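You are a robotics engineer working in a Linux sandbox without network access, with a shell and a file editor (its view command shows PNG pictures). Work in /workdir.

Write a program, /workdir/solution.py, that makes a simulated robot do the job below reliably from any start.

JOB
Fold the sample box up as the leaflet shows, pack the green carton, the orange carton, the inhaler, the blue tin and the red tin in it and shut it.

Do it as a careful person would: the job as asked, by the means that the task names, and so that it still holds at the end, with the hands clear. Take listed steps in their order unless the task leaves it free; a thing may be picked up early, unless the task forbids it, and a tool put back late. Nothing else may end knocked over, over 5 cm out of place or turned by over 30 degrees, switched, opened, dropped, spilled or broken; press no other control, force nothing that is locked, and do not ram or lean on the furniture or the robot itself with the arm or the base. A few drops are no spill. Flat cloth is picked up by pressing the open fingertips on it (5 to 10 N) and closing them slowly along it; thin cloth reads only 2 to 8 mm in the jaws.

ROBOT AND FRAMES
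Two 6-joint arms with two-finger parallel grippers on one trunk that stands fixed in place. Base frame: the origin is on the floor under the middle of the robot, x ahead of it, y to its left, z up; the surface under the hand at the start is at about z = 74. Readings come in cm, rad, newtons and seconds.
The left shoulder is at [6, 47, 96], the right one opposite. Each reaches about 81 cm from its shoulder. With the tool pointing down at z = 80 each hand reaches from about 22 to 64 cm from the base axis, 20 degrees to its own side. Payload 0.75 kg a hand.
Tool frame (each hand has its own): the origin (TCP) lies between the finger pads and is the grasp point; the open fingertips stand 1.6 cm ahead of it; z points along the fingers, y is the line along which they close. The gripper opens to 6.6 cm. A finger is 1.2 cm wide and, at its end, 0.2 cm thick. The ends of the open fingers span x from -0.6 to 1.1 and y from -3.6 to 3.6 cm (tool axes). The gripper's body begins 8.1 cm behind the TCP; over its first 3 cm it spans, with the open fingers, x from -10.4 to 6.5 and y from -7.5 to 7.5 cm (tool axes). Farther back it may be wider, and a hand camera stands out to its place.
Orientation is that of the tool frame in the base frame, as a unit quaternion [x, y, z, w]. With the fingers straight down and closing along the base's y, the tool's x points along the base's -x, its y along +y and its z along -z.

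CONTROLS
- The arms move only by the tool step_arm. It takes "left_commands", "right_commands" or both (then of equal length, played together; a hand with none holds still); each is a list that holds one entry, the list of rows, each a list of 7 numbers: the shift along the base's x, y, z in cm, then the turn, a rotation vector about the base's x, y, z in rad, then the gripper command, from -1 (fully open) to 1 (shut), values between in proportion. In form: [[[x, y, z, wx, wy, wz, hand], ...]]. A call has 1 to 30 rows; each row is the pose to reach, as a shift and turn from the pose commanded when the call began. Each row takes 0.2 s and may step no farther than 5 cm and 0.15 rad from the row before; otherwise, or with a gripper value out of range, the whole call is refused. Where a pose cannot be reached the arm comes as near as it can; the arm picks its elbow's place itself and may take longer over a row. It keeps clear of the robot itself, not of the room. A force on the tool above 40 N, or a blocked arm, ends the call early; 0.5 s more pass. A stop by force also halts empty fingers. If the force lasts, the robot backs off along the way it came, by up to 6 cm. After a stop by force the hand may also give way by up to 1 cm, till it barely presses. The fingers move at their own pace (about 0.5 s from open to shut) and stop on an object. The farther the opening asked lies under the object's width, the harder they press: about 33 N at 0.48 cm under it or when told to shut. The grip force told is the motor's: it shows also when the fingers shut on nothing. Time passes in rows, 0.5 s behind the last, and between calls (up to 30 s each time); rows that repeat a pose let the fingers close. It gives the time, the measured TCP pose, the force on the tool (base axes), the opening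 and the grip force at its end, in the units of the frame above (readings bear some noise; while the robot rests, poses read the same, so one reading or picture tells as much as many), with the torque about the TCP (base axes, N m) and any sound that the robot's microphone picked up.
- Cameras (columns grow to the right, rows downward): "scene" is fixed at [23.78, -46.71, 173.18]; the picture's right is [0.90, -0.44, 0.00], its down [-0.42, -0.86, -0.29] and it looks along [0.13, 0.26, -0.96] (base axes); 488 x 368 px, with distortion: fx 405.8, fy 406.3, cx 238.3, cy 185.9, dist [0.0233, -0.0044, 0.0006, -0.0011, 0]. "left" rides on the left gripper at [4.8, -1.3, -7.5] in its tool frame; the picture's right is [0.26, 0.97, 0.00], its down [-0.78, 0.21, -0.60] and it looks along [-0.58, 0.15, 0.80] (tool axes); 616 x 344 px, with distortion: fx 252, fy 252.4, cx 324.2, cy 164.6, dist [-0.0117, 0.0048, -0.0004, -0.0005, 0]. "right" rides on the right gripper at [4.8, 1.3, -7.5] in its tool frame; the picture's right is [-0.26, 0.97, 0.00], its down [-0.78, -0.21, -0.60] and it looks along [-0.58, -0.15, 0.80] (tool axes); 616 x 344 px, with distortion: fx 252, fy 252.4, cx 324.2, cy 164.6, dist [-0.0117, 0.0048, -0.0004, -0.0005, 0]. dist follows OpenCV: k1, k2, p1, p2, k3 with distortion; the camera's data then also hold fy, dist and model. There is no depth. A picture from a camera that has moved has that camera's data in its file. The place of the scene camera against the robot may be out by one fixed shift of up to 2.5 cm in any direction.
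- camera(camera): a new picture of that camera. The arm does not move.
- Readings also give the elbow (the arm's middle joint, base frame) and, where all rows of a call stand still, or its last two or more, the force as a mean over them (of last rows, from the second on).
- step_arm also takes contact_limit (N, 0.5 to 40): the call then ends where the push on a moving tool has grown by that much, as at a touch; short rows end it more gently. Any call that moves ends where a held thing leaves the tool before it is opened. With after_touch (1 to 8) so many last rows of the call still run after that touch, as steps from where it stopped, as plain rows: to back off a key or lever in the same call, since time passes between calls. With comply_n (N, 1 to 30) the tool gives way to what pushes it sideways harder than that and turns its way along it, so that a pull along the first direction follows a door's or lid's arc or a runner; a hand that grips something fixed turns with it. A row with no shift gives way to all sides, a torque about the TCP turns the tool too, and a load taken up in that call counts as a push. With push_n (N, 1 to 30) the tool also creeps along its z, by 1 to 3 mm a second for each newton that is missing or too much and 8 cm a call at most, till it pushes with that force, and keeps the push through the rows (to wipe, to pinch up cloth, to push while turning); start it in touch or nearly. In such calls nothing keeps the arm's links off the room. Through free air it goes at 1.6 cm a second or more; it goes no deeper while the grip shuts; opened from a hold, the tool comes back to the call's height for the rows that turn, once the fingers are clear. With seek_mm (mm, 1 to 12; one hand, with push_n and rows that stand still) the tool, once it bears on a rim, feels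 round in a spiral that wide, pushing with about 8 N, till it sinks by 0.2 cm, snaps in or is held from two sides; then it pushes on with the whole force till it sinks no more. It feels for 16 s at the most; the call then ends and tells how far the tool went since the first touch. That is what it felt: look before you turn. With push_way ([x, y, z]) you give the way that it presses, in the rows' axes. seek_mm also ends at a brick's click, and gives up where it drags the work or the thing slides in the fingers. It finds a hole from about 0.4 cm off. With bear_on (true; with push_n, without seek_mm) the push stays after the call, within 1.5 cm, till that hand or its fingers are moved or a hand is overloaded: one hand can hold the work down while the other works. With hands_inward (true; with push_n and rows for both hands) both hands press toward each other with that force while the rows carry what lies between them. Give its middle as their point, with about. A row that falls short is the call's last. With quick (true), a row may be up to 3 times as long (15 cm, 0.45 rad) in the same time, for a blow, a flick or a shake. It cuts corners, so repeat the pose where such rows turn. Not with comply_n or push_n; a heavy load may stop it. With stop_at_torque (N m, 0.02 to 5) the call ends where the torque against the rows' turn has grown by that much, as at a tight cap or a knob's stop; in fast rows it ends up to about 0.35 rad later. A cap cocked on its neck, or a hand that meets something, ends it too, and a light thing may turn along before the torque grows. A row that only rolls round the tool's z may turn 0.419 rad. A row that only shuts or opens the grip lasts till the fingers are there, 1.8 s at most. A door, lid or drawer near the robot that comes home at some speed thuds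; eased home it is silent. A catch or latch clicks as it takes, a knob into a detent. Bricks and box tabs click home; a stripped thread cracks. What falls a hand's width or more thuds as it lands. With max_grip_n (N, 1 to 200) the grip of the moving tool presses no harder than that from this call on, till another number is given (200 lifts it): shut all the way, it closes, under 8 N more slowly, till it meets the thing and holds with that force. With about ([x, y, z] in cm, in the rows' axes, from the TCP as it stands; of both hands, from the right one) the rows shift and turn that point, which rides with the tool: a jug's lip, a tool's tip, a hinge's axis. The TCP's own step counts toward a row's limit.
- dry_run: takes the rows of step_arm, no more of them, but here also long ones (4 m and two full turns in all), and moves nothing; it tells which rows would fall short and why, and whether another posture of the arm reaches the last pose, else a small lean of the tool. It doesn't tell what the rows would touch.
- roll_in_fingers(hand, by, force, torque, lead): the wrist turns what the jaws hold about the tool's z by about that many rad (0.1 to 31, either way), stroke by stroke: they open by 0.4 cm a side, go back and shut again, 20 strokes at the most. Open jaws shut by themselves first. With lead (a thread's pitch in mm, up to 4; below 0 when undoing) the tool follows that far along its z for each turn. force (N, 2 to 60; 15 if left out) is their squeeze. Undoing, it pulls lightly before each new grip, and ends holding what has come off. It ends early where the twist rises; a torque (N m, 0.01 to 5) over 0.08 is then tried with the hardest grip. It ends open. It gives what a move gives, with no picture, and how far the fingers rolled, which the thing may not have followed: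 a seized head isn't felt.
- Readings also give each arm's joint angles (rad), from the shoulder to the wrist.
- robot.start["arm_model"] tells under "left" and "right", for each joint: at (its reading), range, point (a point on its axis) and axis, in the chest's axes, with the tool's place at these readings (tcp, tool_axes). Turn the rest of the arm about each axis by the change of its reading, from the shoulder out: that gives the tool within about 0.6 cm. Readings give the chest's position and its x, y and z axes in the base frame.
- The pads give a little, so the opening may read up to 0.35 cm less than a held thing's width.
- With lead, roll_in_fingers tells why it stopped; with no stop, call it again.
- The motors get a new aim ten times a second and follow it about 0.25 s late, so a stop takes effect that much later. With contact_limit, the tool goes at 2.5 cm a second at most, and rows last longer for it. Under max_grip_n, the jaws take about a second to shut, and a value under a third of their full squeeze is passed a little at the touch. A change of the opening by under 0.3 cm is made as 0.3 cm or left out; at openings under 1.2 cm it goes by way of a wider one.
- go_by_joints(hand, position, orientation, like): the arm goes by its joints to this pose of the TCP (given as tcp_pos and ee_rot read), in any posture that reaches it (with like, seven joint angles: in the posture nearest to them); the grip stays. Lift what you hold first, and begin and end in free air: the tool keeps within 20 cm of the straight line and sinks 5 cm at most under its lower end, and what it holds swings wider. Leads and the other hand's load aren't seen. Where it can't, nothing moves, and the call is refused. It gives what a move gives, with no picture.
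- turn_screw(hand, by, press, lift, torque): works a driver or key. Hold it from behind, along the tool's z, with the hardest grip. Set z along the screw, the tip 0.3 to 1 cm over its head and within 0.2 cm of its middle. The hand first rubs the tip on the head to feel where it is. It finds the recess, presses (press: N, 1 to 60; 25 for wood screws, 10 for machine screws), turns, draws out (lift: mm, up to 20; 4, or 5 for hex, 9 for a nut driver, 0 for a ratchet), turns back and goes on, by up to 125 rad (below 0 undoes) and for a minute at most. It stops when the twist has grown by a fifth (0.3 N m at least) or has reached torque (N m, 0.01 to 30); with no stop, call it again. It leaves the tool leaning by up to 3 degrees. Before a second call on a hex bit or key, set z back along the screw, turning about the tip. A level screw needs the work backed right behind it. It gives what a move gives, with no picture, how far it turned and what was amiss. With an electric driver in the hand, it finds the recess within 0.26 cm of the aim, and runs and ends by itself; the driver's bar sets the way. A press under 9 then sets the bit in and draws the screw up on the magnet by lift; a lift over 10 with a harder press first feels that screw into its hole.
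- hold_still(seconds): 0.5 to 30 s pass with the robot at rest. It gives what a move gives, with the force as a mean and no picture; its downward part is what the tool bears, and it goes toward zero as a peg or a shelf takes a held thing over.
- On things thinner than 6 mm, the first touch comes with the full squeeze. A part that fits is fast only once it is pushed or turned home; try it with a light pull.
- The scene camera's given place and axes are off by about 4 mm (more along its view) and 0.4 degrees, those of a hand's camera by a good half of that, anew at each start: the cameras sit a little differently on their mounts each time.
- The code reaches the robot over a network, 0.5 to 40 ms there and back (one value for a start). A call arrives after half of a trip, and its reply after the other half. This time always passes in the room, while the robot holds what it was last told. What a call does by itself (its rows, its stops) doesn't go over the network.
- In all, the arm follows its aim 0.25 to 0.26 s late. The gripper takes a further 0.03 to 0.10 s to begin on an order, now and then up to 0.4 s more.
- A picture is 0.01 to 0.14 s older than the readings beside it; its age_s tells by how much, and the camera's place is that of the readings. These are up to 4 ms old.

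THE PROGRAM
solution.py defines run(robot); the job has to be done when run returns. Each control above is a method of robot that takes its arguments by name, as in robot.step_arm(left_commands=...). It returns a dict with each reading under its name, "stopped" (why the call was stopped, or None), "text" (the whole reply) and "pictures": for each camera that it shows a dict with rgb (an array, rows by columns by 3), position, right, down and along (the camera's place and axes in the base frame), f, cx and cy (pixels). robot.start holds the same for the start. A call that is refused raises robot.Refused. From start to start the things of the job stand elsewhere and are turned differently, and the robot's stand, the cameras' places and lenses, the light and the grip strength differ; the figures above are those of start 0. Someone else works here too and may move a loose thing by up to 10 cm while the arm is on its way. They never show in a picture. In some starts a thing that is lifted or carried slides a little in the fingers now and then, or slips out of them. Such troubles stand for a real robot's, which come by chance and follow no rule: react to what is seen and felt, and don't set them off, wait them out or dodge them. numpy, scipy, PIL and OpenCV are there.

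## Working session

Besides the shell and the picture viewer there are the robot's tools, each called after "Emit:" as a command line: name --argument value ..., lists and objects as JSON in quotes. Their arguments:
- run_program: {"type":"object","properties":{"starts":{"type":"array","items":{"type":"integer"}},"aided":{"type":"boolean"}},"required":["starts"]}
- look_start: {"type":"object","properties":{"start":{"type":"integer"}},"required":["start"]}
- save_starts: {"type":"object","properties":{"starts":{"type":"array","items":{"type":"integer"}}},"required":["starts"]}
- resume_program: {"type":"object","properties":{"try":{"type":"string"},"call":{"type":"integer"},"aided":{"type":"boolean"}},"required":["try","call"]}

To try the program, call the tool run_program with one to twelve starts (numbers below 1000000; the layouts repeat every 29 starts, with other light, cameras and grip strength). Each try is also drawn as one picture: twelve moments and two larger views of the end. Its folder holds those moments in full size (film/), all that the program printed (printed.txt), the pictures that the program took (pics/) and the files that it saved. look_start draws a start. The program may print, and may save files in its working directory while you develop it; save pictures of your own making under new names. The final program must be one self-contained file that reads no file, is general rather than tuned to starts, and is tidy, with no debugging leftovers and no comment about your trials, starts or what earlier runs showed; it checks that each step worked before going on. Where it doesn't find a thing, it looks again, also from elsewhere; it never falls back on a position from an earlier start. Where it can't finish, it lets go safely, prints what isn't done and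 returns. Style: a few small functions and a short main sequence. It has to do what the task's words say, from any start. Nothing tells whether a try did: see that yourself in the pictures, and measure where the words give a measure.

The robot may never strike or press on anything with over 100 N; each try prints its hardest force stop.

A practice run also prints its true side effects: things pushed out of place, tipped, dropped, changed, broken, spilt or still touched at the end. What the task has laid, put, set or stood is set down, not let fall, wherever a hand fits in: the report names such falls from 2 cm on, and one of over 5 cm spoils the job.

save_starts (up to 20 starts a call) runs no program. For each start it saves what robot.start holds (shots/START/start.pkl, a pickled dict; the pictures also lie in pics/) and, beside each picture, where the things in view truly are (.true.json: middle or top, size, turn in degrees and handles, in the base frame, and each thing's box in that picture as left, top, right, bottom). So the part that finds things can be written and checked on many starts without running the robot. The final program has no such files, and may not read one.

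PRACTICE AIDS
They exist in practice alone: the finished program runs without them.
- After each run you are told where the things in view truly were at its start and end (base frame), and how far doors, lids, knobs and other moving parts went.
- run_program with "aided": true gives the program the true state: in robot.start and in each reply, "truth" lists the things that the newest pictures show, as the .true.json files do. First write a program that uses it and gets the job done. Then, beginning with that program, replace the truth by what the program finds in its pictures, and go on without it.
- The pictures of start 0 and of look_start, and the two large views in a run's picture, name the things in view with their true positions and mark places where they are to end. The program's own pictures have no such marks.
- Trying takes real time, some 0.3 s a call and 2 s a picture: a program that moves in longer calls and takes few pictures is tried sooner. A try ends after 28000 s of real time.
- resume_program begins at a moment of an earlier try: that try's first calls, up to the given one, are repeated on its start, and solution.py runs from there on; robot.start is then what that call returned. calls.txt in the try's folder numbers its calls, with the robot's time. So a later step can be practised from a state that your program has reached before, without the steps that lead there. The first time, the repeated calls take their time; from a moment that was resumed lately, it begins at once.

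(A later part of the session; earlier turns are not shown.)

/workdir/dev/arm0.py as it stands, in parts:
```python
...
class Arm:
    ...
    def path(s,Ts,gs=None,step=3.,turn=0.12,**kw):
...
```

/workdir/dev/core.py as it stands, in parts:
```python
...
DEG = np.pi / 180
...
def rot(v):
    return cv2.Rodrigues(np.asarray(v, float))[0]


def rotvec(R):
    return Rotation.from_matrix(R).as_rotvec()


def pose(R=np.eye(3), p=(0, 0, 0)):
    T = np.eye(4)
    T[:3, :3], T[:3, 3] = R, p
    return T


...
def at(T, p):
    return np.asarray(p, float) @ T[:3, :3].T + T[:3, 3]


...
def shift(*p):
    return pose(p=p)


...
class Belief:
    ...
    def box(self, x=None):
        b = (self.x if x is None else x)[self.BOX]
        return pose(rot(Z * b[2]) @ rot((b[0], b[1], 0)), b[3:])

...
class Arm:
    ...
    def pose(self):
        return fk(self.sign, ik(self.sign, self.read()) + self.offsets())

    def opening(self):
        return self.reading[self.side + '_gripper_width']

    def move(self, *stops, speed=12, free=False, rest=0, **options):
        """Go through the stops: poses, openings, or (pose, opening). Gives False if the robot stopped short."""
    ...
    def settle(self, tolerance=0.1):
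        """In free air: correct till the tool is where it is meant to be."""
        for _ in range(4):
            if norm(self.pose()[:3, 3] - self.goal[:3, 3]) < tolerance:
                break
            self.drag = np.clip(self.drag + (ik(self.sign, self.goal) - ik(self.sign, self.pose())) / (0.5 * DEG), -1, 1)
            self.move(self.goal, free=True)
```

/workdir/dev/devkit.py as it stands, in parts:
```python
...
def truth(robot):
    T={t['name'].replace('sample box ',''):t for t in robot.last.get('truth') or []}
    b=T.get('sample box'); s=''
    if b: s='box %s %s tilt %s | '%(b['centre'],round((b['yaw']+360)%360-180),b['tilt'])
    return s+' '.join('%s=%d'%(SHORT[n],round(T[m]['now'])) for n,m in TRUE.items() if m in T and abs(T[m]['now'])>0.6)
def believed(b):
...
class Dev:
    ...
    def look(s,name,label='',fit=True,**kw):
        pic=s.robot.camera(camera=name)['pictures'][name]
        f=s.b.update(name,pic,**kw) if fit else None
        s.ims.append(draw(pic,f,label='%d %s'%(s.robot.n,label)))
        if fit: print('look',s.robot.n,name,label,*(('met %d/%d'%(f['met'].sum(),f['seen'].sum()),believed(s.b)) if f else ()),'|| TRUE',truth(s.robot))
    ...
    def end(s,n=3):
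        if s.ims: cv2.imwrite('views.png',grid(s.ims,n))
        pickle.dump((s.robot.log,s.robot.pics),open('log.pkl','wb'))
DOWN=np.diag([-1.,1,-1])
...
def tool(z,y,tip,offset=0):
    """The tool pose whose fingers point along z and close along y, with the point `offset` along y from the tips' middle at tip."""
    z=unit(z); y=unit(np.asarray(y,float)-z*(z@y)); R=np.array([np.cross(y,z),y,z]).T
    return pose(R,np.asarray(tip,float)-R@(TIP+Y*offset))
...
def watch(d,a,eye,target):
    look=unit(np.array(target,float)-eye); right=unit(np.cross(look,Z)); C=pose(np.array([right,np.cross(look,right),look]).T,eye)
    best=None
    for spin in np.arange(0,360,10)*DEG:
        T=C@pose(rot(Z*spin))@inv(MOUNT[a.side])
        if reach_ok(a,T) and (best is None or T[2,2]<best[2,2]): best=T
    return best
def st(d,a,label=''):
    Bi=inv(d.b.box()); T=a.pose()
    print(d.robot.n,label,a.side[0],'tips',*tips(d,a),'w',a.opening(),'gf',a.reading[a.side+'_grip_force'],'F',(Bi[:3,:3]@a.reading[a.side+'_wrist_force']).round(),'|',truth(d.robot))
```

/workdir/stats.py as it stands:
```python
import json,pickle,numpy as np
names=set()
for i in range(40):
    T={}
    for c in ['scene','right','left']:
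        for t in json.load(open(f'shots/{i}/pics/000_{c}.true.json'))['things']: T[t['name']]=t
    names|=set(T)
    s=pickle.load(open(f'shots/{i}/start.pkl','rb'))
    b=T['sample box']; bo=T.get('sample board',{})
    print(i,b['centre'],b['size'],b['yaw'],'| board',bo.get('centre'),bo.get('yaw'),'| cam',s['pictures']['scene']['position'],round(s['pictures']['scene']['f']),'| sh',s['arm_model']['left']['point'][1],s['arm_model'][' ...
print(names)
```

View /workdir/runs/012_start10/film.png

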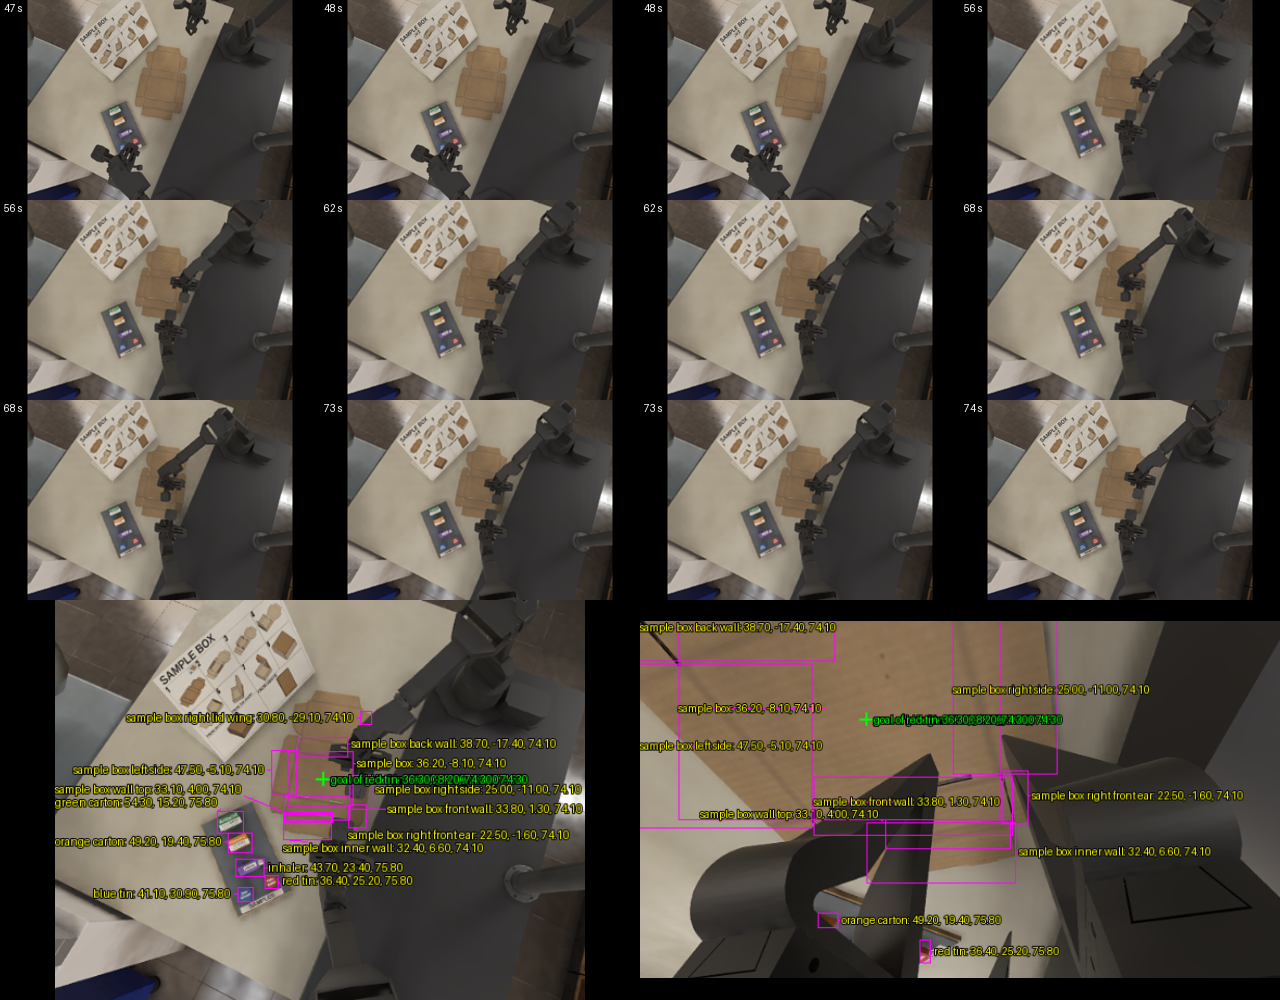

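```bash
cd /workdir; python stats.py | head -40; ls runs/012_start10 runs/012_start10/film
```

```text
0 [42.4, -26.6, 74.1] [18.3, 14.3, 0.3] -174.0 | board [39.2, 11.4, 74.4] -164.0 | cam [ 23.78 -46.71 173.18] 406 | sh [6.0, 47.0, 0.0] [6.0, -47.0, 0.0] [0.0, 0.0, 95.98] [33.84, 10.01, 101.62] [36.48, -20.29, 104.57]
1 [32.9, -17.8, 74.1] [18.3, 14.3, 0.3] 158.0 | board [44.7, 22.5, 74.4] -150.0 | cam [-17.03   7.96 203.87] 503 | sh [6.0, 47.0, 0.0] [6.0, -47.0, 0.0] [0.01, 0.01, 96.01] [32.57, 26.19, 104.56] [34.85, -4.52, 97.66]
2 [36.0, -31.3, 74.1] [18.3, 14.3, 0.3] 177.0 | board [40.9, 5.6, 74.4] -159.0 | cam [ -2.99 -39.08 211.14] 503 | sh [6.0, 47.0, 0.0] [6.0, -47.0, 0.0] [0.01, -0.01, 95.99] [34.27, 8.16, 99.4] [30.93, -17.12, 107.12]
3 [34.4, -15.5, 74.1] [18.3, 14.3, 0.3] -159.0 | board None None | cam [ 20.94  16.61 171.77] 471 | sh [6.0, 47.0, 0.0] [6.0, -47.0, 0.0] [0.0, 0.02, 96.0] [39.59, 25.05, 105.52] [32.98, -12.54, 99.69]
4 [32.2, -12.4, 74.1] [18.3, 14.3, 0.3] 150.0 | board [38.8, 23.4, 74.4] -41.0 | cam [ 20.27 -74.62 141.52] 391 | sh [6.0, 47.0, 0.0] [6.0, -47.0, 0.0] [-0.01, -0.01, 95.99] [33.49, 25.06, 105.51] [28.81, -2.2, 107.51]
5 [37.1, -15.0, 74.1] [18.3, 14.3, 0.3] -174.0 | board None None | cam [  3.78 -26.82 207.14] 503 | sh [6.0, 47.0, 0.0] [6.0, -47.0, 0.0] [-0.01, 0.01, 96.0] [42.35, 30.72, 105.42] [34.45, -7.49, 99.08]
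6 [27.6, -22.7, 74.1] [18.3, 14.3, 0.3] 174.0 | board [48.2, 10.6, 74.4] -41.0 | cam [ 13.94 -41.94 173.79] 430 | sh [6.0, 47.0, 0.0] [6.0, -47.0, 0.0] [-0.01, 0.02, 95.98] [33.7, 10.43, 97.59] [31.64, -15.71, 102.57]
7 [27.1, -23.6, 74.1] [18.3, 14.3, 0.3] 156.0 | board [43.3, 13.7, 74.4] -123.0 | cam [ -6.62  -3.67 206.31] 503 | sh [6.0, 47.0, 0.0] [6.0, -47.0, 0.0] [-0.01, -0.01, 96.0] [27.06, 10.19, 106.65] [32.14, -14.62, 103.6]
8 [32.9, -15.7, 74.1] [18.3, 14.3, 0.3] 162.0 | board [44.3, 15.3, 74.4] -151.0 | cam [-13.76  -1.24 204.85] 503 | sh [6.0, 47.0, 0.0] [6.0, -47.0, 0.0] [0.01, 0.01, 96.0] [43.84, 30.88, 96.85] [34.44, -7.41, 97.79]
9 [29.8, -22.2, 74.1] [18.3, 14.3, 0.3] 166.0 | board [41.5, 14.8, 74.4] -169.0 | cam [  7.22 -12.2  175.19] 436 | sh [6.0, 47.0, 0.0] [6.0, -47.0, 0.0] [-0.02, 0.0, 96.0] [42.65, 21.82, 98.33] [37.78, -17.61, 98.85]
10 [36.2, -8.1, 74.1] [18.3, 14.3, 0.3] -165.0 | board [46.0, 22.1, 74.4] -129.0 | cam [ 22.24  25.82 172.84] 327 | sh [6.0, 47.0, 0.0] [6.0, -47.0, 0.0] [-0.0, -0.0, 95.99] [39.36, 37.66, 102.01] [28.69, -2.2, 101.04]
11 [34.5, -22.2, 74.1] [18.3, 14.3, 0.3] 173.0 | board [38.6, 16.0, 74.4] 10.0 | cam [ -0.94 -19.92 207.88] 503 | sh [6.0, 47.0, 0.0] [6.0, -47.0, 0.0] [-0.0, 0.02, 96.0] [38.62, 15.63, 98.02] [39.58, -12.62, 97.04]
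12 [33.2, -6.6, 74.1] [18.3, 14.3, 0.3] 165.0 | board None None | cam [ -34.96 -102.66  195.4 ] 503 | sh [6.0, 47.0, 0.0] [6.0, -47.0, 0.0] [0.0, -0.01, 96.01] [29.97, 32.56, 106.26] [34.93, -4.36, 98.15]
13 [32.0, -14.3, 74.1] [18.3, 14.3, 0.3] -158.0 | board [41.0, 24.1, 74.4] 128.0 | cam [  7.68  -7.83 179.23] 469 | sh [6.0, 47.0, 0.0] [6.0, -47.0, 0.0] [0.01, -0.0, 96.0] [45.86, 32.53, 101.96] [28.71, -2.89, 106.21]
14 [27.2, -24.1, 74.1] [18.3, 14.3, 0.3] 171.0 | board [44.8, 15.8, 74.4] -65.0 | cam [-36.43  38.79 182.15] 503 | sh [6.0, 47.0, 0.0] [6.0, -47.0, 0.0] [-0.02, 0.01, 96.0] [32.14, 14.58, 102.98] [34.27, -7.85, 99.88]
15 [29.1, -16.8, 74.1] [18.3, 14.3, 0.3] -149.0 | board None None | cam [  0.82 -21.12 169.78] 410 | sh [6.0, 47.0, 0.0] [6.0, -47.0, 0.0] [0.01, 0.01, 96.0] [35.97, 21.1, 102.52] [39.6, -12.81, 96.53]
16 [34.5, -11.6, 74.1] [18.3, 14.3, 0.3] 169.0 | board [36.6, 18.4, 74.4] -86.0 | cam [  5.46   6.   168.44] 371 | sh [6.0, 47.0, 0.0] [6.0, -47.0, 0.0] [0.01, -0.0, 96.0] [35.75, 27.86, 98.71] [34.93, -4.17, 97.75]
17 [29.6, -17.9, 74.1] [18.3, 14.3, 0.3] 172.0 | board [48.0, 21.4, 74.4] 22.0 | cam [-14.73   9.91 203.91] 503 | sh [6.0, 47.0, 0.0] [6.0, -47.0, 0.0] [0.0, -0.01, 96.0] [35.95, 21.23, 104.13] [33.61, -10.62, 100.92]
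18 [38.0, -9.3, 74.1] [18.3, 14.3, 0.3] 150.0 | board [36.7, 27.9, 74.4] -134.0 | cam [ 15.39  -7.87 176.94] 389 | sh [6.0, 47.0, 0.0] [6.0, -47.0, 0.0] [-0.01, 0.01, 96.0] [40.21, 38.34, 100.22] [35.18, -2.6, 102.57]
19 [38.9, -23.6, 74.1] [18.3, 14.3, 0.3] -160.0 | board [48.8, 10.7, 74.4] -3.0 | cam [ 29.32  13.98 172.91] 438 | sh [6.0, 47.0, 0.0] [6.0, -47.0, 0.0] [0.0, 0.0, 95.99] [32.8, 13.08, 104.25] [31.74, -15.51, 103.57]
20 [29.4, -17.5, 74.1] [18.3, 14.3, 0.3] 153.0 | board [45.4, 10.5, 74.4] 87.0 | cam [ 16.96 -32.35 173.37] 369 | sh [6.0, 47.0, 0.0] [6.0, -47.0, 0.0] [0.01, 0.02, 96.0] [38.69, 15.54, 98.32] [33.02, -12.38, 99.75]
21 [36.7, -21.5, 74.1] [18.3, 14.3, 0.3] 178.0 | board None None | cam [ 17.81 -32.57 173.43] 348 | sh [6.0, 47.0, 0.0] [6.0, -47.0, 0.0] [-0.01, 0.0, 95.97] [35.92, 21.36, 105.07] [32.88, -12.61, 99.97]
22 [43.7, -17.2, 74.1] [18.3, 14.3, 0.3] 178.0 | board [43.5, 23.7, 74.4] -46.0 | cam [-34.71 -73.13 162.19] 503 | sh [6.0, 47.0, 0.0] [6.0, -47.0, 0.0] [0.01, -0.02, 96.0] [35.08, 22.55, 97.99] [34.16, -8.64, 97.62]
23 [45.9, -25.8, 74.1] [18.3, 14.3, 0.3] 169.0 | board None None | cam [ 26.79 -15.09 176.1 ] 503 | sh [6.0, 47.0, 0.0] [6.0, -47.0, 0.0] [-0.0, -0.0, 95.99] [28.01, 7.02, 106.9] [37.17, -18.79, 98.71]
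24 [39.3, -24.9, 74.1] [18.3, 14.3, 0.3] 171.0 | board None None | cam [ -2.44  -2.36 227.57] 441 | sh [6.0, 47.0, 0.0] [6.0, -47.0, 0.0] [0.0, 0.01, 96.0] [32.49, 71.88, 106.02] [32.07, -14.76, 104.92]
25 [38.7, -10.5, 74.1] [18.3, 14.3, 0.3] -158.0 | board [54.4, 16.5, 74.4] -91.0 | cam [ 21.8   19.05 169.59] 380 | sh [6.0, 47.0, 0.0] [6.0, -47.0, 0.0] [-0.02, 0.02, 96.02] [46.76, 31.52, 99.44] [33.73, -10.24, 103.35]
26 [43.6, -22.3, 74.1] [18.3, 14.3, 0.3] -169.0 | board [47.3, 10.8, 74.4] -7.0 | cam [ 25.67 -19.56 175.15] 473 | sh [6.0, 47.0, 0.0] [6.0, -47.0, 0.0] [0.0, 0.01, 95.99] [38.06, 17.19, 98.79] [36.67, -19.88, 103.79]
27 [35.2, -19.9, 74.1] [18.3, 14.3, 0.3] 170.0 | board None None | cam [ 15.24 -26.17 170.7 ] 394 | sh [6.0, 47.0, 0.0] [6.0, -47.0, 0.0] [-0.0, 0.0, 95.99] [31.07, 16.87, 106.56] [33.23, -11.75, 103.17]
28 [29.8, -12.0, 74.1] [18.3, 14.3, 0.3] -155.0 | board [43.3, 25.8, 74.4] 138.0 | cam [-14.39 -23.87 206.21] 503 | sh [6.0, 47.0, 0.0] [6.0, -47.0, 0.0] [0.0, 0.0, 95.98] [35.12, 33.0, 101.99] [28.69, -1.34, 94.49]
29 [42.4, -26.6, 74.1] [18.3, 14.3, 0.3] -174.0 | board None None | cam [ 21.15 -19.13 178.01] 431 | sh [6.0, 47.0, 0.0] [6.0, -47.0, 0.0] [-0.0, -0.01, 95.99] [27.65, 8.4, 107.19] [36.77, -19.65, 99.19]
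30 [32.9, -17.9, 74.1] [18.3, 14.3, 0.3] 158.0 | board [44.7, 22.5, 74.4] -150.0 | cam [ -5.11 -17.03 208.65] 503 | sh [6.0, 47.0, 0.0] [6.0, -47.0, 0.0] [0.01, -0.01, 96.0] [31.89, 27.02, 107.52] [34.98, -4.09, 102.7]
31 [36.0, -31.3, 74.1] [18.3, 14.3, 0.3] 177.0 | board [40.9, 5.6, 74.4] -159.0 | cam [ 11.6  -38.53 178.7 ] 406 | sh [6.0, 47.0, 0.0] [6.0, -47.0, 0.0] [0.01, 0.01, 96.01] [33.94, 9.64, 102.26] [46.4, -37.67, 102.24]
32 [34.4, -15.5, 74.1] [18.3, 14.3, 0.3] -159.0 | board [50.0, 18.0, 74.4] 87.0 | cam [ 26.69   5.87 175.42] 440 | sh [6.0, 47.0, 0.0] [6.0, -47.0, 0.0] [-0.01, 0.02, 96.01] [37.6, 18.06, 98.99] [34.21, -8.46, 99.82]
33 [32.2, -12.4, 74.1] [18.3, 14.3, 0.3] 150.0 | board None None | cam [7.0000e-02 1.0550e+01 1.7351e+02] 447 | sh [6.0, 47.0, 0.0] [6.0, -47.0, 0.0] [0.01, 0.0, 96.0] [45.57, 38.59, 100.42] [34.48, -7.21, 97.2]
34 [37.1, -15.0, 74.1] [18.3, 14.3, 0.3] -174.0 | board [43.6, 19.4, 74.4] -61.0 | cam [  1.15 -24.47 205.84] 503 | sh [6.0, 47.0, 0.0] [6.0, -47.0, 0.0] [-0.02, 0.0, 96.0] [35.94, 26.71, 102.26] [28.39, -4.93, 105.8]
35 [27.6, -22.7, 74.1] [18.3, 14.3, 0.3] 174.0 | board None None | cam [-18.37 -18.07 204.31] 503 | sh [6.0, 47.0, 0.0] [6.0, -47.0, 0.0] [0.01, -0.01, 96.0] [32.35, 14.16, 104.31] [38.81, -21.68, 98.59]
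36 [27.1, -23.6, 74.1] [18.3, 14.3, 0.3] 156.0 | board [43.3, 13.7, 74.4] -123.0 | cam [  5.53   2.17 172.2 ] 384 | sh [6.0, 47.0, 0.0] [6.0, -47.0, 0.0] [-0.02, -0.01, 96.01] [38.16, 16.81, 98.44] [32.66, -13.38, 99.14]
37 [32.9, -15.7, 74.1] [18.3, 14.3, 0.3] 162.0 | board [44.3, 15.3, 74.4] -151.0 | cam [ 11.78 -37.58 170.05] 410 | sh [6.0, 47.0, 0.0] [6.0, -47.0, 0.0] [-0.02, 0.01, 96.0] [31.32, 16.4, 106.34] [33.03, -12.38, 104.61]
38 [29.8, -22.2, 74.1] [18.3, 14.3, 0.3] 166.0 | board [41.5, 14.8, 74.4] -169.0 | cam [ 15.68 -36.65 173.73] 372 | sh [6.0, 47.0, 0.0] [6.0, -47.0, 0.0] [0.02, -0.01, 96.01] [32.65, 13.45, 105.01] [33.89, -9.69, 100.95]
39 [36.2, -8.1, 74.1] [18.3, 14.3, 0.3] -165.0 | board None None | cam [ 13.1   22.59 207.68] 475 | sh [6.0, 47.0, 0.0] [6.0, -47.0, 0.0] [-0.01, 0.0, 96.02] [42.02, 31.72, 101.78] [34.63, -6.0, 97.97]
runs/012_start10:
calls.txt
film
film.png
log.pkl
pics
printed.txt
solution.py
views.png

runs/012_start10/film:
00_47s.png
01_48s.png
02_48s.png
03_56s.png
04_56s.png
05_62s.png
06_62s.png
07_68s.png
08_68s.png
09_73s.png
10_73s.png
11_74s.png
```

```bash
cd /workdir; cat > solution.py <<'E'
import sys; sys.path.insert(0,'/workdir/dev')
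from devkit import *
def dry(robot,a,T):
    r=robot.dry_run(**{a.side+'_commands':[[[*(T[:3,3]-a.aim[:3,3]),*rotvec(T[:3,:3]@a.aim[:3,:3].T),-1]]]})
    return r
def run(robot):
    d=Dev(robot,'010_start10/cal.pkl'); R,L=d.R,d.L; B=d.b.box()
    first=True
    for yaw in (90,0):
        for x in (28,26,24,22,20):
            r=dry(robot,R,pose(rot(Z*yaw*DEG)@DOWN,(x,-20,75.6)))
            if first: print(r); first=False
            print(yaw,x,r['text'][:300]); d.robot.n+=1
    L.move(watch(d,L,at(B,(10,30,12)),at(B,(10,0,3))),free=True)
    def S(phi,w,z=0.3,u=7.75):
        y=np.array([np.cos(phi*DEG),0,np.sin(phi*DEG)])
        return B@tool((y[2],0,-y[0]),-y,(u,0,z),w/2),w
    R.move(S(-2,6.6,8),free=True); R.move(S(-2,6.6,1),free=True); R.settle(); st(d,R)
    R.move(S(-2,6.6,-0.3),speed=4); st(d,R,'down'); d.look('left',fit=False)
    for phi,w in ((-2,6.0),(2,5.9),(6,5.6),(12,5.5),(20,5.2),(25,4.8),(25,4),(20,3),(10,2),(0,1),(0,0),(0,3)):
        R.move(S(phi,w,-0.3),speed=4); st(d,R,str((phi,w)))
        if phi in (6,25,10): d.look('left',fit=False)
    R.move(S(0,3,8)); st(d,R); d.look('left',fit=False)
    d.end()
E
```

```text
(no output)
```

Emit:
resume_program --try "010_start10" --call 32 --aided true

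```text
start 10: the program ran to its end; ended at 75 s after 37 calls; force stops 0; side effects: none; picture: runs/013_start10/film.png
truly, at the start (base frame, cm): sample box middle [36.2, -8.1, 74.1], turned -165.0 degrees; green carton middle [54.3, 15.2, 75.8], turned -129.0 degrees; sample box inside top [36.3, -8.2, 74.3], turned -165.0 degrees; orange carton middle [49.2, 19.4, 75.8], turned -129.0 degrees; inhaler middle [43.7, 23.4, 75.8], turned -129.0 degrees; blue tin middle [41.1, 30.9, 75.8], turned -129.0 degrees; red tin middle [36.4, 25.2, 75.8], turned -129.0 degrees; sample box right front ear middle [22.5, -1.6, 74.1], turned to -0.0 degrees (shut 90.0, open 0.0); sample box front wall middle [33.8, 1.3, 74.1], turned to -0.0 degrees (shut 90.0, open 0.0); sample box wall top middle [33.1, 4.0, 74.1], turned to -0.0 degrees (shut 90.0, open 0.0); sample box right side middle [25.0, -11.0, 74.1], turned to 0.0 degrees (shut 90.0, open 0.0); sample box inner wall middle [32.4, 6.6, 74.1], turned to 0.0 degrees (shut 90.0, open 0.0); sample box left front ear middle [45.0, 4.3, 74.1], turned to -0.0 degrees (shut 90.0, open 0.0); sample board middle [46.0, 22.1, 74.4], turned -129.0 degrees; sample box right back ear middle [27.4, -20.3, 74.1], turned to 0.0 degrees (shut 90.0, open 0.0); sample box back wall middle [38.7, -17.4, 74.1], turned to -0.0 degrees (shut 90.0, open 0.0)
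truly, at the end (base frame, cm): sample box middle [36.1, -8.5, 74.2], turned -165.0 degrees; green carton middle [54.3, 15.2, 75.8], turned -129.0 degrees; sample box inside top [36.2, -8.6, 74.3], turned -165.0 degrees; orange carton middle [49.2, 19.4, 75.8], turned -129.0 degrees; inhaler middle [43.7, 23.4, 75.8], turned -129.0 degrees; blue tin middle [41.1, 30.9, 75.8], turned -129.0 degrees; red tin middle [36.4, 25.2, 75.8], turned -129.0 degrees; sample box left side middle [47.4, -5.5, 74.2], turned to 0.0 degrees (shut 90.0, open 0.0); sample board middle [46.0, 22.1, 74.4], turned -129.0 degrees; sample box left back ear middle [49.8, -14.7, 74.2], turned to 0.1 degrees (shut 90.0, open 0.0); sample box left front ear middle [44.9, 3.9, 74.2], turned to 0.1 degrees (shut 90.0, open 0.0); sample box inner wall middle [32.3, 6.2, 74.2], turned to -0.0 degrees (shut 90.0, open 0.0); sample box wall top middle [33.0, 3.5, 74.2], turned to -0.0 degrees (shut 90.0, open 0.0); sample box front wall middle [33.7, 0.8, 74.2], turned to 0.0 degrees (shut 90.0, open 0.0); sample box back wall middle [38.6, -17.8, 74.2], turned to -0.0 degrees (shut 90.0, open 0.0); sample box left lid wing middle [51.2, -24.1, 74.2], turned to 0.0 degrees (shut 90.0, open 0.0)
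truly, parts that move: sample box right front ear turns from 90 (shut) to 0 (open) degrees: -0 at the start, -0 to -0 on the way, -0 at the end; sample box front wall turns from 90 (shut) to 0 (open) degrees: -0 at the start, -0 to -0 on the way, 0 at the end; sample box wall top turns from 90 (shut) to 0 (open) degrees: -0 at the start, -0 to -0 on the way, -0 at the end; sample box right side turns from 90 (shut) to 0 (open) degrees: 0 at the start, 0 to 0 on the way, 0 at the end; sample box inner wall turns from 90 (shut) to 0 (open) degrees: 0 at the start, 0 to 0 on the way, -0 at the end; sample box left front ear turns from 90 (shut) to 0 (open) degrees: -0 at the start, -0 to 0.1 on the way, 0.1 at the end; sample box right back ear turns from 90 (shut) to 0 (open) degrees: 0 at the start, 0 to 0 on the way, 0 at the end; sample box back wall turns from 90 (shut) to 0 (open) degrees: -0 at the start, -0 to -0 on the way, -0 at the end
 7.1 cm and 0.367 rad; no clear posture reaches the last pose from here)
0 28 every row is in reach
0 26 every row is in reach
0 24 every row is in reach
0 22 right hand would fall short: row 1 (row 1: the arm would meet the robot's body; short by 0.5 cm and 0.0 rad; no clear posture reaches the last pose from here; it does with the tool turned by [-0.192, 0.192, 0.0] rad about the base axes)
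0 20 right hand would fall short: row 1 (row 1: the arm would meet the robot's body; short by 1.4 cm and 0.0 rad; no clear posture reaches the last pose from here; it does with the tool turned by [-0.192, 0.192, 0.0] rad about the base axes)
49  r tips [14.57  0.17  1.51] [7.98 0.16 1.69] w 6.59 gf 0.0 F [-7. -5. -1.] | box [36.3, -8.0, 74.1] 15 tilt 0 | 
50 down r tips [14.76  0.42  0.32] [8.17 0.42 0.42] w 6.59 gf 0.0 F [3. 2. 3.] | box [36.3, -8.0, 74.1] 15 tilt 0 | 
52 (-2, 6.0) r tips [14.1   0.28  0.3 ] [8.11 0.28 0.39] w 5.99 gf 0.1 F [17. 11.  2.] | box [36.2, -8.2, 74.1] 15 tilt 0 | 
53 (2, 5.9) r tips [13.93  0.14  0.68] [7.96 0.13 0.4 ] w 5.98 gf 0.0 F [16. 10.  1.] | box [36.1, -8.3, 74.1] 14 tilt 0 | 
54 (6, 5.6) r tips [13.54  0.11  1.08] [8.04 0.1  0.42] w 5.54 gf 0.1 F [15. 10.  1.] | box [36.2, -8.3, 74.1] 14 tilt 0 | 
56 (12, 5.5) r tips [13.26  0.05  1.63] [ 7.85 -0.01  0.43] w 5.54 gf 0.0 F [13.  8.  1.] | box [36.1, -8.5, 74.1] 14 tilt 0 | 
57 (20, 5.2) r tips [12.52  0.02  2.27] [ 7.62 -0.05  0.47] w 5.22 gf 0.1 F [11.  7. -2.] | box [35.9, -8.6, 74.1] 15 tilt 0 | 
58 (25, 4.8) r tips [11.82  0.09  2.54] [7.39 0.   0.49] w 4.89 gf 0.1 F [11.  7. -2.] | box [35.8, -8.6, 74.1] 15 tilt 0 | 
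60 (25, 4) r tips [10.94  0.15  2.17] [7.34 0.06 0.49] w 3.98 gf 0.0 F [10.  7. -2.] | box [35.6, -8.6, 74.1] 15 tilt 0 | 
62 (20, 3) r tips [10.19 -0.21  1.48] [ 7.37 -0.23  0.48] w 3.0 gf 0.0 F [-9. -8.  2.] | box [35.7, -8.7, 74.1] 15 tilt 0 | 
63 (10, 2) r tips [ 9.66 -0.38  0.79] [ 7.69 -0.38  0.44] w 2.0 gf 0.0 F [-10.  -7.   3.] | box [35.7, -8.7, 74.1] 15 tilt 0 | 
65 (0, 1) r tips [ 8.96 -0.48  0.42] [ 7.97 -0.48  0.41] w 0.99 gf 0.1 F [-11.  -6.   4.] | box [35.7, -8.7, 74.1] 15 tilt 0 | 
66 (0, 0) r tips [ 8.24 -0.51  0.4 ] [ 8.24 -0.51  0.4 ] w 0.0 gf 25.4 F [15.  8.  1.] | box [35.6, -8.7, 74.1] 15 tilt 0 | 
67 (0, 3) r tips [10.71 -0.1   0.4 ] [ 7.73 -0.1   0.4 ] w 2.98 gf 0.1 F [-14.  -9.   7.] | box [36.2, -8.4, 74.1] 15 tilt 0 | 
68  r tips [11.03 -0.69  7.91] [ 8.03 -0.69  7.95] w 3.0 gf 0.0 F [-1.  0. -5.] | box [36.1, -8.5, 74.2] 15 tilt 0 |
```

```bash
cd /workdir; head -c 5000 $(ls -d runs/* | tail -1)/printed.txt
```

```text
{'stopped': None, 'text': 'every row is in reach', 'every row is in reach': '', 'truth': [{'name': 'sample box', 'centre': [36.2, -8.1, 74.1], 'size': [18.3, 14.3, 0.3], 'yaw': -165.0, 'tilt': 0, 'foot_top_z': [74.0, 74.3]}, {'name': 'green carton', 'centre': [54.3, 15.2, 75.8], 'size': [6.2, 3.6, 1.8], 'yaw': -129.0, 'tilt': 0, 'foot_top_z': [74.9, 76.7]}, {'name': 'sample box inside', 'top': [36.3, -8.2, 74.3], 'size': [15.6, 10.6], 'yaw': -165.0}, {'name': 'orange carton', 'centre': [49.2, 19.4, 75.8], 'size': [5.6, 3.2, 1.8], 'yaw': -129.0, 'tilt': 0, 'foot_top_z': [74.9, 76.7]}, {'name': 'inhaler', 'centre': [43.7, 23.4, 75.8], 'size': [7.1, 4.0, 1.9], 'yaw': -129.0, 'tilt': 0, 'foot_top_z': [74.9, 76.8]}, {'name': 'blue tin', 'centre': [41.1, 30.9, 75.8], 'size': [3.8, 3.8, 1.8], 'yaw': -129.0, 'tilt': 0, 'foot_top_z':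 [74.9, 76.7]}, {'name': 'red tin', 'centre': [36.4, 25.2, 75.8], 'size': [3.4, 3.4, 1.8], 'yaw': -129.0, 'tilt': 0, 'foot_top_z': [74.9, 76.7]}, {'name': 'sample box right lid wing', 'centre': [30.8, -29.1, 74.1], 'handles': [[29.7, -30.6, 74.1]], 'moves': 'turns', 'axis': [-0.25, 0.97, 0.0], 'pivot': [32.5, -28.4, 74.1], 'now': 0.0, 'shut_open': [90.0, 0.0]}, {'name': 'sample box lid flap', 'centre': [43.2, -34.5, 74.1], 'handles': [[43.5, -35.8, 74.1]], 'moves': 'turns', 'axis': [-0.97, -0.25, 0.0], 'pivot': [42.6, -32.6, 74.1], 'now': 0.0, 'shut_open': [90.0, 0.0]}, {'name': 'sample box lid', 'centre': [41.0, -26.2, 74.1], 'moves': 'turns', 'axis': [-0.97, -0.25, 0.0], 'pivot': [39.3, -19.7, 74.1], 'now': 0.0, 'shut_open': [90.0, 0.0]}, {'name': 'sample box right back ear', 'centre': [27.4, -20.3, 74.1], 'handles': [[28.4, -22.2, 74.1]], 'moves': 'turns', 'axis': [-0.97, -0.25, 0.0], 'pivot': [26.7, -17.6, 74.1], 'now': 0.0, 'shut_open': [90.0, 0.0]}, {'name': 'sample board', 'centre': [46.0, 22.1, 74.4], 'size': [16.0, 28.0, 0.9], 'yaw': -129.0, 'tilt': 0, 'foot_top_z': [74.0, 74.9]}, {'name': 'sample box back wall', 'centre': [38.7, -17.4, 74.1], 'moves': 'turns', 'axis': [-0.97, -0.25, 0.0], 'pivot': [38.0, -15.0, 74.1], 'now': -0.0, 'shut_open': [90.0, 0.0]}, {'name': 'sample box left lid wing', 'centre': [51.2, -23.8, 74.1], 'handles': [[52.9, -24.5, 74.1]], 'moves': 'turns', 'axis': [0.25, -0.97, 0.0], 'pivot': [49.4, -24.0, 74.1], 'now': 0.0, 'shut_open': [90.0, 0.0]}, {'name': 'sample box right side', 'centre': [25.0, -11.0, 74.1], 'moves': 'turns', 'axis': [-0.25, 0.97, 0.0], 'pivot': [27.4, -10.4, 74.1], 'now': 0.0, 'shut_open': [90.0, 0.0]}, {'name': 'sample box left back ear', 'centre': [49.9, -14.4, 74.1], 'handles': [[49.4, -16.7, 74.1]], 'moves': 'turns',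 'axis': [-0.97, -0.25, 0.0], 'pivot': [49.2, -11.7, 74.1], 'now': 0.0, 'shut_open': [90.0, 0.0]}], 'pictures': {}}
90 28 every row is in reach
90 26 every row is in reach
90 24 every row is in reach
90 22 right hand would fall short: row 1 (row 1: the arm would meet the robot's body; short by 4.8 cm and 0.244 rad; no clear posture reaches the last pose from here; it does with the tool turned by [-0.367, 0.367, 0.017] rad about the base axes)
90 20 right hand would fall short: row 1 (row 1: the arm would meet the robot's body; short by 7.1 cm and 0.367 rad; no clear posture reaches the last pose from here)
0 28 every row is in reach
0 26 every row is in reach
0 24 every row is in reach
0 22 right hand would fall short: row 1 (row 1: the arm would meet the robot's body; short by 0.5 cm and 0.0 rad; no clear posture reaches the last pose from here; it does with the tool turned by [-0.192, 0.192, 0.0] rad about the base axes)
0 20 right hand would fall short: row 1 (row 1: the arm would meet the robot's body; short by 1.4 cm and 0.0 rad; no clear posture reaches the last pose from here; it does with the tool turned by [-0.192, 0.192, 0.0] rad about the base axes)
49  r tips [14.57  0.17  1.51] [7.98 0.16 1.69] w 6.59 gf 0.0 F [-7. -5. -1.] | box [36.3, -8.0, 74.1] 15 tilt 0 | 
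50 down r tips [14.76  0.42  0.32] [8.17 0.42 0.42] w 6.59 gf 0.0 F [3. 2. 3.] | box [36.3, -8.0, 74.1] 15 tilt 0 | 
52 (-2, 6.0) r tips [14.1   0.28  0.3 ] [8.11 0.28 0.39] w 5.99 gf 0.1 F [17. 11.  2.] | box [36.2, -8.2, 74.1] 15 tilt 0 | 
53 (2, 5.9) r tips [13.93  0.14  0.68] [7.96 0.13 0.4 ] w 5.98 gf 0.0 F [16. 10.  1.] | box [36.1, -8.3, 74.1] 14 tilt 0 | 
54 (6, 5.6) r tips [13.54  0.11  1.08] [8.04 0.1  0.42] w 5.54 gf 0.1 F [15. 10.  1.] | box [36.2, -8.3, 74.1] 14 tilt 0 | 
56 (12, 5.5) r tips [13.26  0.05  1.63] [ 7.85 -0.01  0.43] w 5.54 gf 0.0 F [13.  8.  1.] | box [36.1, -8.5, 74.1] 14 tilt 0 | 
57 (20, 5.2) r tips [12.52  0.02  2.27] [ 7.62 -0.05  0.47] w 5.22 gf 0.1 F [11.  7. -2.] | box [35.9, -8.6, 74.1] 15 tilt 0 | 
58 (25, 4.8) r tips [11.82  0.09  2.54] [7.39 0.   0.49] w 4.89 gf 0.1 F [11.  7. -2.] | box [35.8, -8.6, 74.1] 15 tilt 0 | 
60 (25, 4) r tips [10.94  0.15  2.17] [7.34 0.06 0.49] w 3.98 gf 0.0 F [10.  7. -2.] | box [35.6, -8.6, 74.1] 15 tilt 0 | 
62 (20, 3) r tips [10.19 -0.21  1.48] [ 7.37 -0.23  0.48] w 3.0 gf 0.0 
```

```bash
cd /workdir; cat > solution.py <<'E'
import sys; sys.path.insert(0,'/workdir/dev')
from devkit import *
def run(robot):
    d=Dev(robot,'010_start10/cal.pkl'); R,L=d.R,d.L; B=d.b.box()
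    L.move(watch(d,L,at(B,(10,30,12)),at(B,(10,0,3))),free=True)
    def S(phi,w,z=0.3,u=7.75):
        y=np.array([np.cos(phi*DEG),0,np.sin(phi*DEG)])
        return B@tool((y[2],0,-y[0]),-y,(u,0,z),w/2)
    R.move(S(-4,6.6,8),free=True); R.move(S(-4,6.6,1.5),free=True); R.settle(); st(d,R)
    R.move(S(-4,6.6,-0.5),speed=4); st(d,R,'down'); d.look('left',fit=False)
    R.move(0,max_grip_n=4,rest=6); st(d,R,'shut')
    for phi in (-2,0,2,5,10,15,20,30,40):
        R.move(S(phi,R.opening()+0.3,-0.5),speed=4); st(d,R,str(phi))
        if phi in (5,20,40): d.look('left',fit=False)
    R.move(6.6,rest=2); st(d,R,'open')
    R.move(shift(0,0,6)@R.goal); st(d,R); d.look('left',fit=False)
    d.robot.hold_still(seconds=10); st(d,R)
    d.end()
E
```

```text
(no output)
```

Emit:
resume_program --try "010_start10" --call 32 --aided true

```text
start 10: the program ran to its end; ended at 91 s after 26 calls; force stops 0; side effects: none; picture: runs/014_start10/film.png
truly, at the start (base frame, cm): sample box middle [36.2, -8.1, 74.1], turned -165.0 degrees; green carton middle [54.3, 15.2, 75.8], turned -129.0 degrees; sample box inside top [36.3, -8.2, 74.3], turned -165.0 degrees; orange carton middle [49.2, 19.4, 75.8], turned -129.0 degrees; inhaler middle [43.7, 23.4, 75.8], turned -129.0 degrees; blue tin middle [41.1, 30.9, 75.8], turned -129.0 degrees; red tin middle [36.4, 25.2, 75.8], turned -129.0 degrees; sample box right front ear middle [22.5, -1.6, 74.1], turned to -0.0 degrees (shut 90.0, open 0.0); sample box front wall middle [33.8, 1.3, 74.1], turned to -0.0 degrees (shut 90.0, open 0.0); sample box wall top middle [33.1, 4.0, 74.1], turned to -0.0 degrees (shut 90.0, open 0.0); sample box right side middle [25.0, -11.0, 74.1], turned to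 0.0 degrees (shut 90.0, open 0.0); sample box inner wall middle [32.4, 6.6, 74.1], turned to 0.0 degrees (shut 90.0, open 0.0); sample box left front ear middle [45.0, 4.3, 74.1], turned to -0.0 degrees (shut 90.0, open 0.0); sample board middle [46.0, 22.1, 74.4], turned -129.0 degrees; sample box right back ear middle [27.4, -20.3, 74.1], turned to 0.0 degrees (shut 90.0, open 0.0); sample box back wall middle [38.7, -17.4, 74.1], turned to -0.0 degrees (shut 90.0, open 0.0)
truly, at the end (base frame, cm): sample box middle [34.6, -8.3, 74.1], turned -162.0 degrees; green carton middle [54.3, 15.2, 75.8], turned -129.0 degrees; sample box inside top [34.7, -8.4, 74.3], turned -162.0 degrees; orange carton middle [49.2, 19.4, 75.8], turned -129.0 degrees; inhaler middle [43.7, 23.4, 75.8], turned -129.0 degrees; blue tin middle [41.1, 30.9, 75.8], turned -129.0 degrees; red tin middle [36.4, 25.2, 75.8], turned -129.0 degrees; sample box left side middle [45.7, -4.8, 74.2], turned to 1.2 degrees (shut 90.0, open 0.0); sample box left front ear middle [42.8, 4.5, 74.2], turned to 0.4 degrees (shut 90.0, open 0.0); sample board middle [46.0, 22.1, 74.4], turned -129.0 degrees; sample box left back ear middle [48.6, -13.9, 74.2], turned to 0.1 degrees (shut 90.0, open 0.0); sample box front wall middle [31.7, 0.9, 74.2], turned to 0.1 degrees (shut 90.0, open 0.0); sample box back wall middle [37.5, -17.5, 74.2], turned to 0.0 degrees (shut 90.0, open 0.0); sample box inner wall middle [30.1, 6.2, 74.2], turned to -0.0 degrees (shut 90.0, open 0.0); sample box wall top middle [30.9, 3.6, 74.2], turned to -0.0 degrees (shut 90.0, open 0.0); sample box right side middle [23.6, -11.8, 74.2], turned to 0.0 degrees (shut 90.0, open 0.0)
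truly, parts that move: sample box right front ear turns from 90 (shut) to 0 (open) degrees: -0 at the start, -0 to -0 on the way, -0 at the end; sample box front wall turns from 90 (shut) to 0 (open) degrees: -0 at the start, -0 to 0.3 on the way, 0.1 at the end; sample box wall top turns from 90 (shut) to 0 (open) degrees: -0 at the start, -0 to -0 on the way, -0 at the end; sample box right side turns from 90 (shut) to 0 (open) degrees: 0 at the start, 0 to 0 on the way, 0 at the end; sample box inner wall turns from 90 (shut) to 0 (open) degrees: 0 at the start, 0 to 0 on the way, -0 at the end; sample box left front ear turns from 90 (shut) to 0 (open) degrees: -0 at the start, -0 to 0.4 on the way, 0.4 at the end; sample box right back ear turns from 90 (shut) to 0 (open) degrees: 0 at the start, 0 to 0 on the way, 0 at the end; sample box back wall turns from 90 (shut) to 0 (open) degrees: -0 at the start, -0 to 0.1 on the way, 0 at the end
39  r tips [14.06 -0.11  1.14] [ 7.49 -0.08  1.63] w 6.59 gf 0.0 F [-1. -1.  2.] | box [36.2, -8.1, 74.1] 15 tilt 0 | 
40 down r tips [14.33  0.33  0.11] [7.83 0.38 0.42] w 6.51 gf 0.0 F [ 7.  5. 12.] | box [36.2, -8.1, 74.1] 15 tilt 0 | 
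42 shut r tips [14.21  0.36  0.15] [8.17 0.39 0.4 ] w 6.05 gf 2.8 F [9. 4. 9.] | box [36.3, -8.0, 74.1] 15 tilt 0 | 
43 -2 r tips [14.22  0.37  0.22] [8.18 0.39 0.41] w 6.05 gf 3.1 F [3. 2. 5.] | box [36.3, -8.0, 74.1] 15 tilt 0 | FS=1
44 0 r tips [14.23  0.48  0.48] [8.5  0.44 0.4 ] w 5.73 gf 3.6 F [-4. -2.  3.] | box [36.3, -8.0, 74.1] 15 tilt 0 | FS=1
45 2 r tips [13.6   0.58  0.61] [8.97 0.55 0.39] w 4.63 gf 0.0 F [13.  8.  5.] | box [36.7, -7.8, 74.1] 15 tilt 0 | FS=1
46 5 r tips [12.76  0.63  0.73] [9.33 0.6  0.4 ] w 3.44 gf 0.0 F [13.  9.  2.] | box [37.1, -7.6, 74.1] 14 tilt 0 | FS=1
48 10 r tips [11.44  0.68  0.73] [9.86 0.66 0.44] w 1.61 gf 0.0 F [12.  8.  0.] | box [37.5, -7.4, 74.1] 14 tilt 0 | FS=1
49 15 r tips [9.72 0.71 0.43] [9.72 0.71 0.43] w 0.0 gf 22.7 F [13.  8. -2.] | box [37.2, -7.4, 74.1] 14 tilt 0 | FS=1
50 20 r tips [9.04 0.85 0.44] [9.04 0.85 0.44] w 0.0 gf 23.2 F [12.  8. -1.] | box [36.7, -7.6, 74.1] 15 tilt 0 | FS=1
52 30 r tips [8.76 1.21 0.46] [8.76 1.21 0.46] w 0.0 gf 22.6 F [ 8.  7. -2.] | box [36.5, -7.4, 74.1] 16 tilt 0 | FS=1
53 40 r tips [8.51 1.3  0.48] [8.51 1.3  0.48] w 0.0 gf 23.6 F [ 6.  4. -1.] | box [36.3, -7.5, 74.1] 16 tilt 0 | FS=1
55 open r tips [12.35  1.24  4.75] [7.5  1.14 0.53] w 6.43 gf 0.1 F [ 2. -2. 14.] | box [35.4, -7.9, 74.1] 17 tilt 0 | FS=1
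56  r tips [10.68  1.87  8.02] [5.48 1.6  3.99] w 6.58 gf 0.1 F [ 1.  2. -5.] | box [34.6, -8.3, 74.1] 18 tilt 0 | FS=1
58  r tips [10.68  1.87  8.02] [5.48 1.6  3.99] w 6.58 gf 0.1 F [ 1.  2. -5.] | box [34.6, -8.3, 74.1] 18 tilt 0 | FS=1
```

```bash
cd /workdir; sed -i "s/'%s=%d'%(SHORT\[n\],round(T\[m\]\['now'\]))/'%s=%.1f'%(SHORT[n],T[m]['now'])/; s/>0.6)\$/>0.25)/" dev/devkit.py; grep -n "now" dev/devkit.py
cat > solution.py <<'E'
import sys; sys.path.insert(0,'/workdir/dev')
from devkit import *
def run(robot):
    d=Dev(robot,'010_start10/cal.pkl'); R,L=d.R,d.L; B=d.b.box()
    L.move(watch(d,L,at(B,(12,30,7)),at(B,(12,0,2))),free=True)
    def S(phi,w,z=0.3,u=7.75):
        y=np.array([np.cos(phi*DEG),0,np.sin(phi*DEG)])
        return B@tool((y[2],0,-y[0]),-y,(u,0,z),w/2)
    R.move(S(-4,6.6,8),free=True); R.move(S(-4,6.6,1.5),free=True); R.settle(); st(d,R)
    R.move(S(-4,6.6,-1.2),speed=4); st(d,R,'down'); d.look('left',fit=False)
    R.move(0,max_grip_n=9,rest=6); st(d,R,'shut')
    for phi in (-3,-2,-1,0,1,2,3,5,8,12,20,30):
        R.move(S(phi,6.3,-1.2),speed=4); st(d,R,str(phi))
        if phi in (0,5,20): d.look('left',fit=False)
        if R.opening()<3: break
    R.move(6.6,rest=2); st(d,R,'open')
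    R.move(shift(0,0,6)@R.goal); st(d,R); d.look('left',fit=False)
    d.robot.hold_still(seconds=10); st(d,R)
    d.end()
E
```

```text
25:    return s+' '.join('%s=%.1f'%(SHORT[n],T[m]['now']) for n,m in TRUE.items() if m in T and abs(T[m]['now'])>0.25)
```

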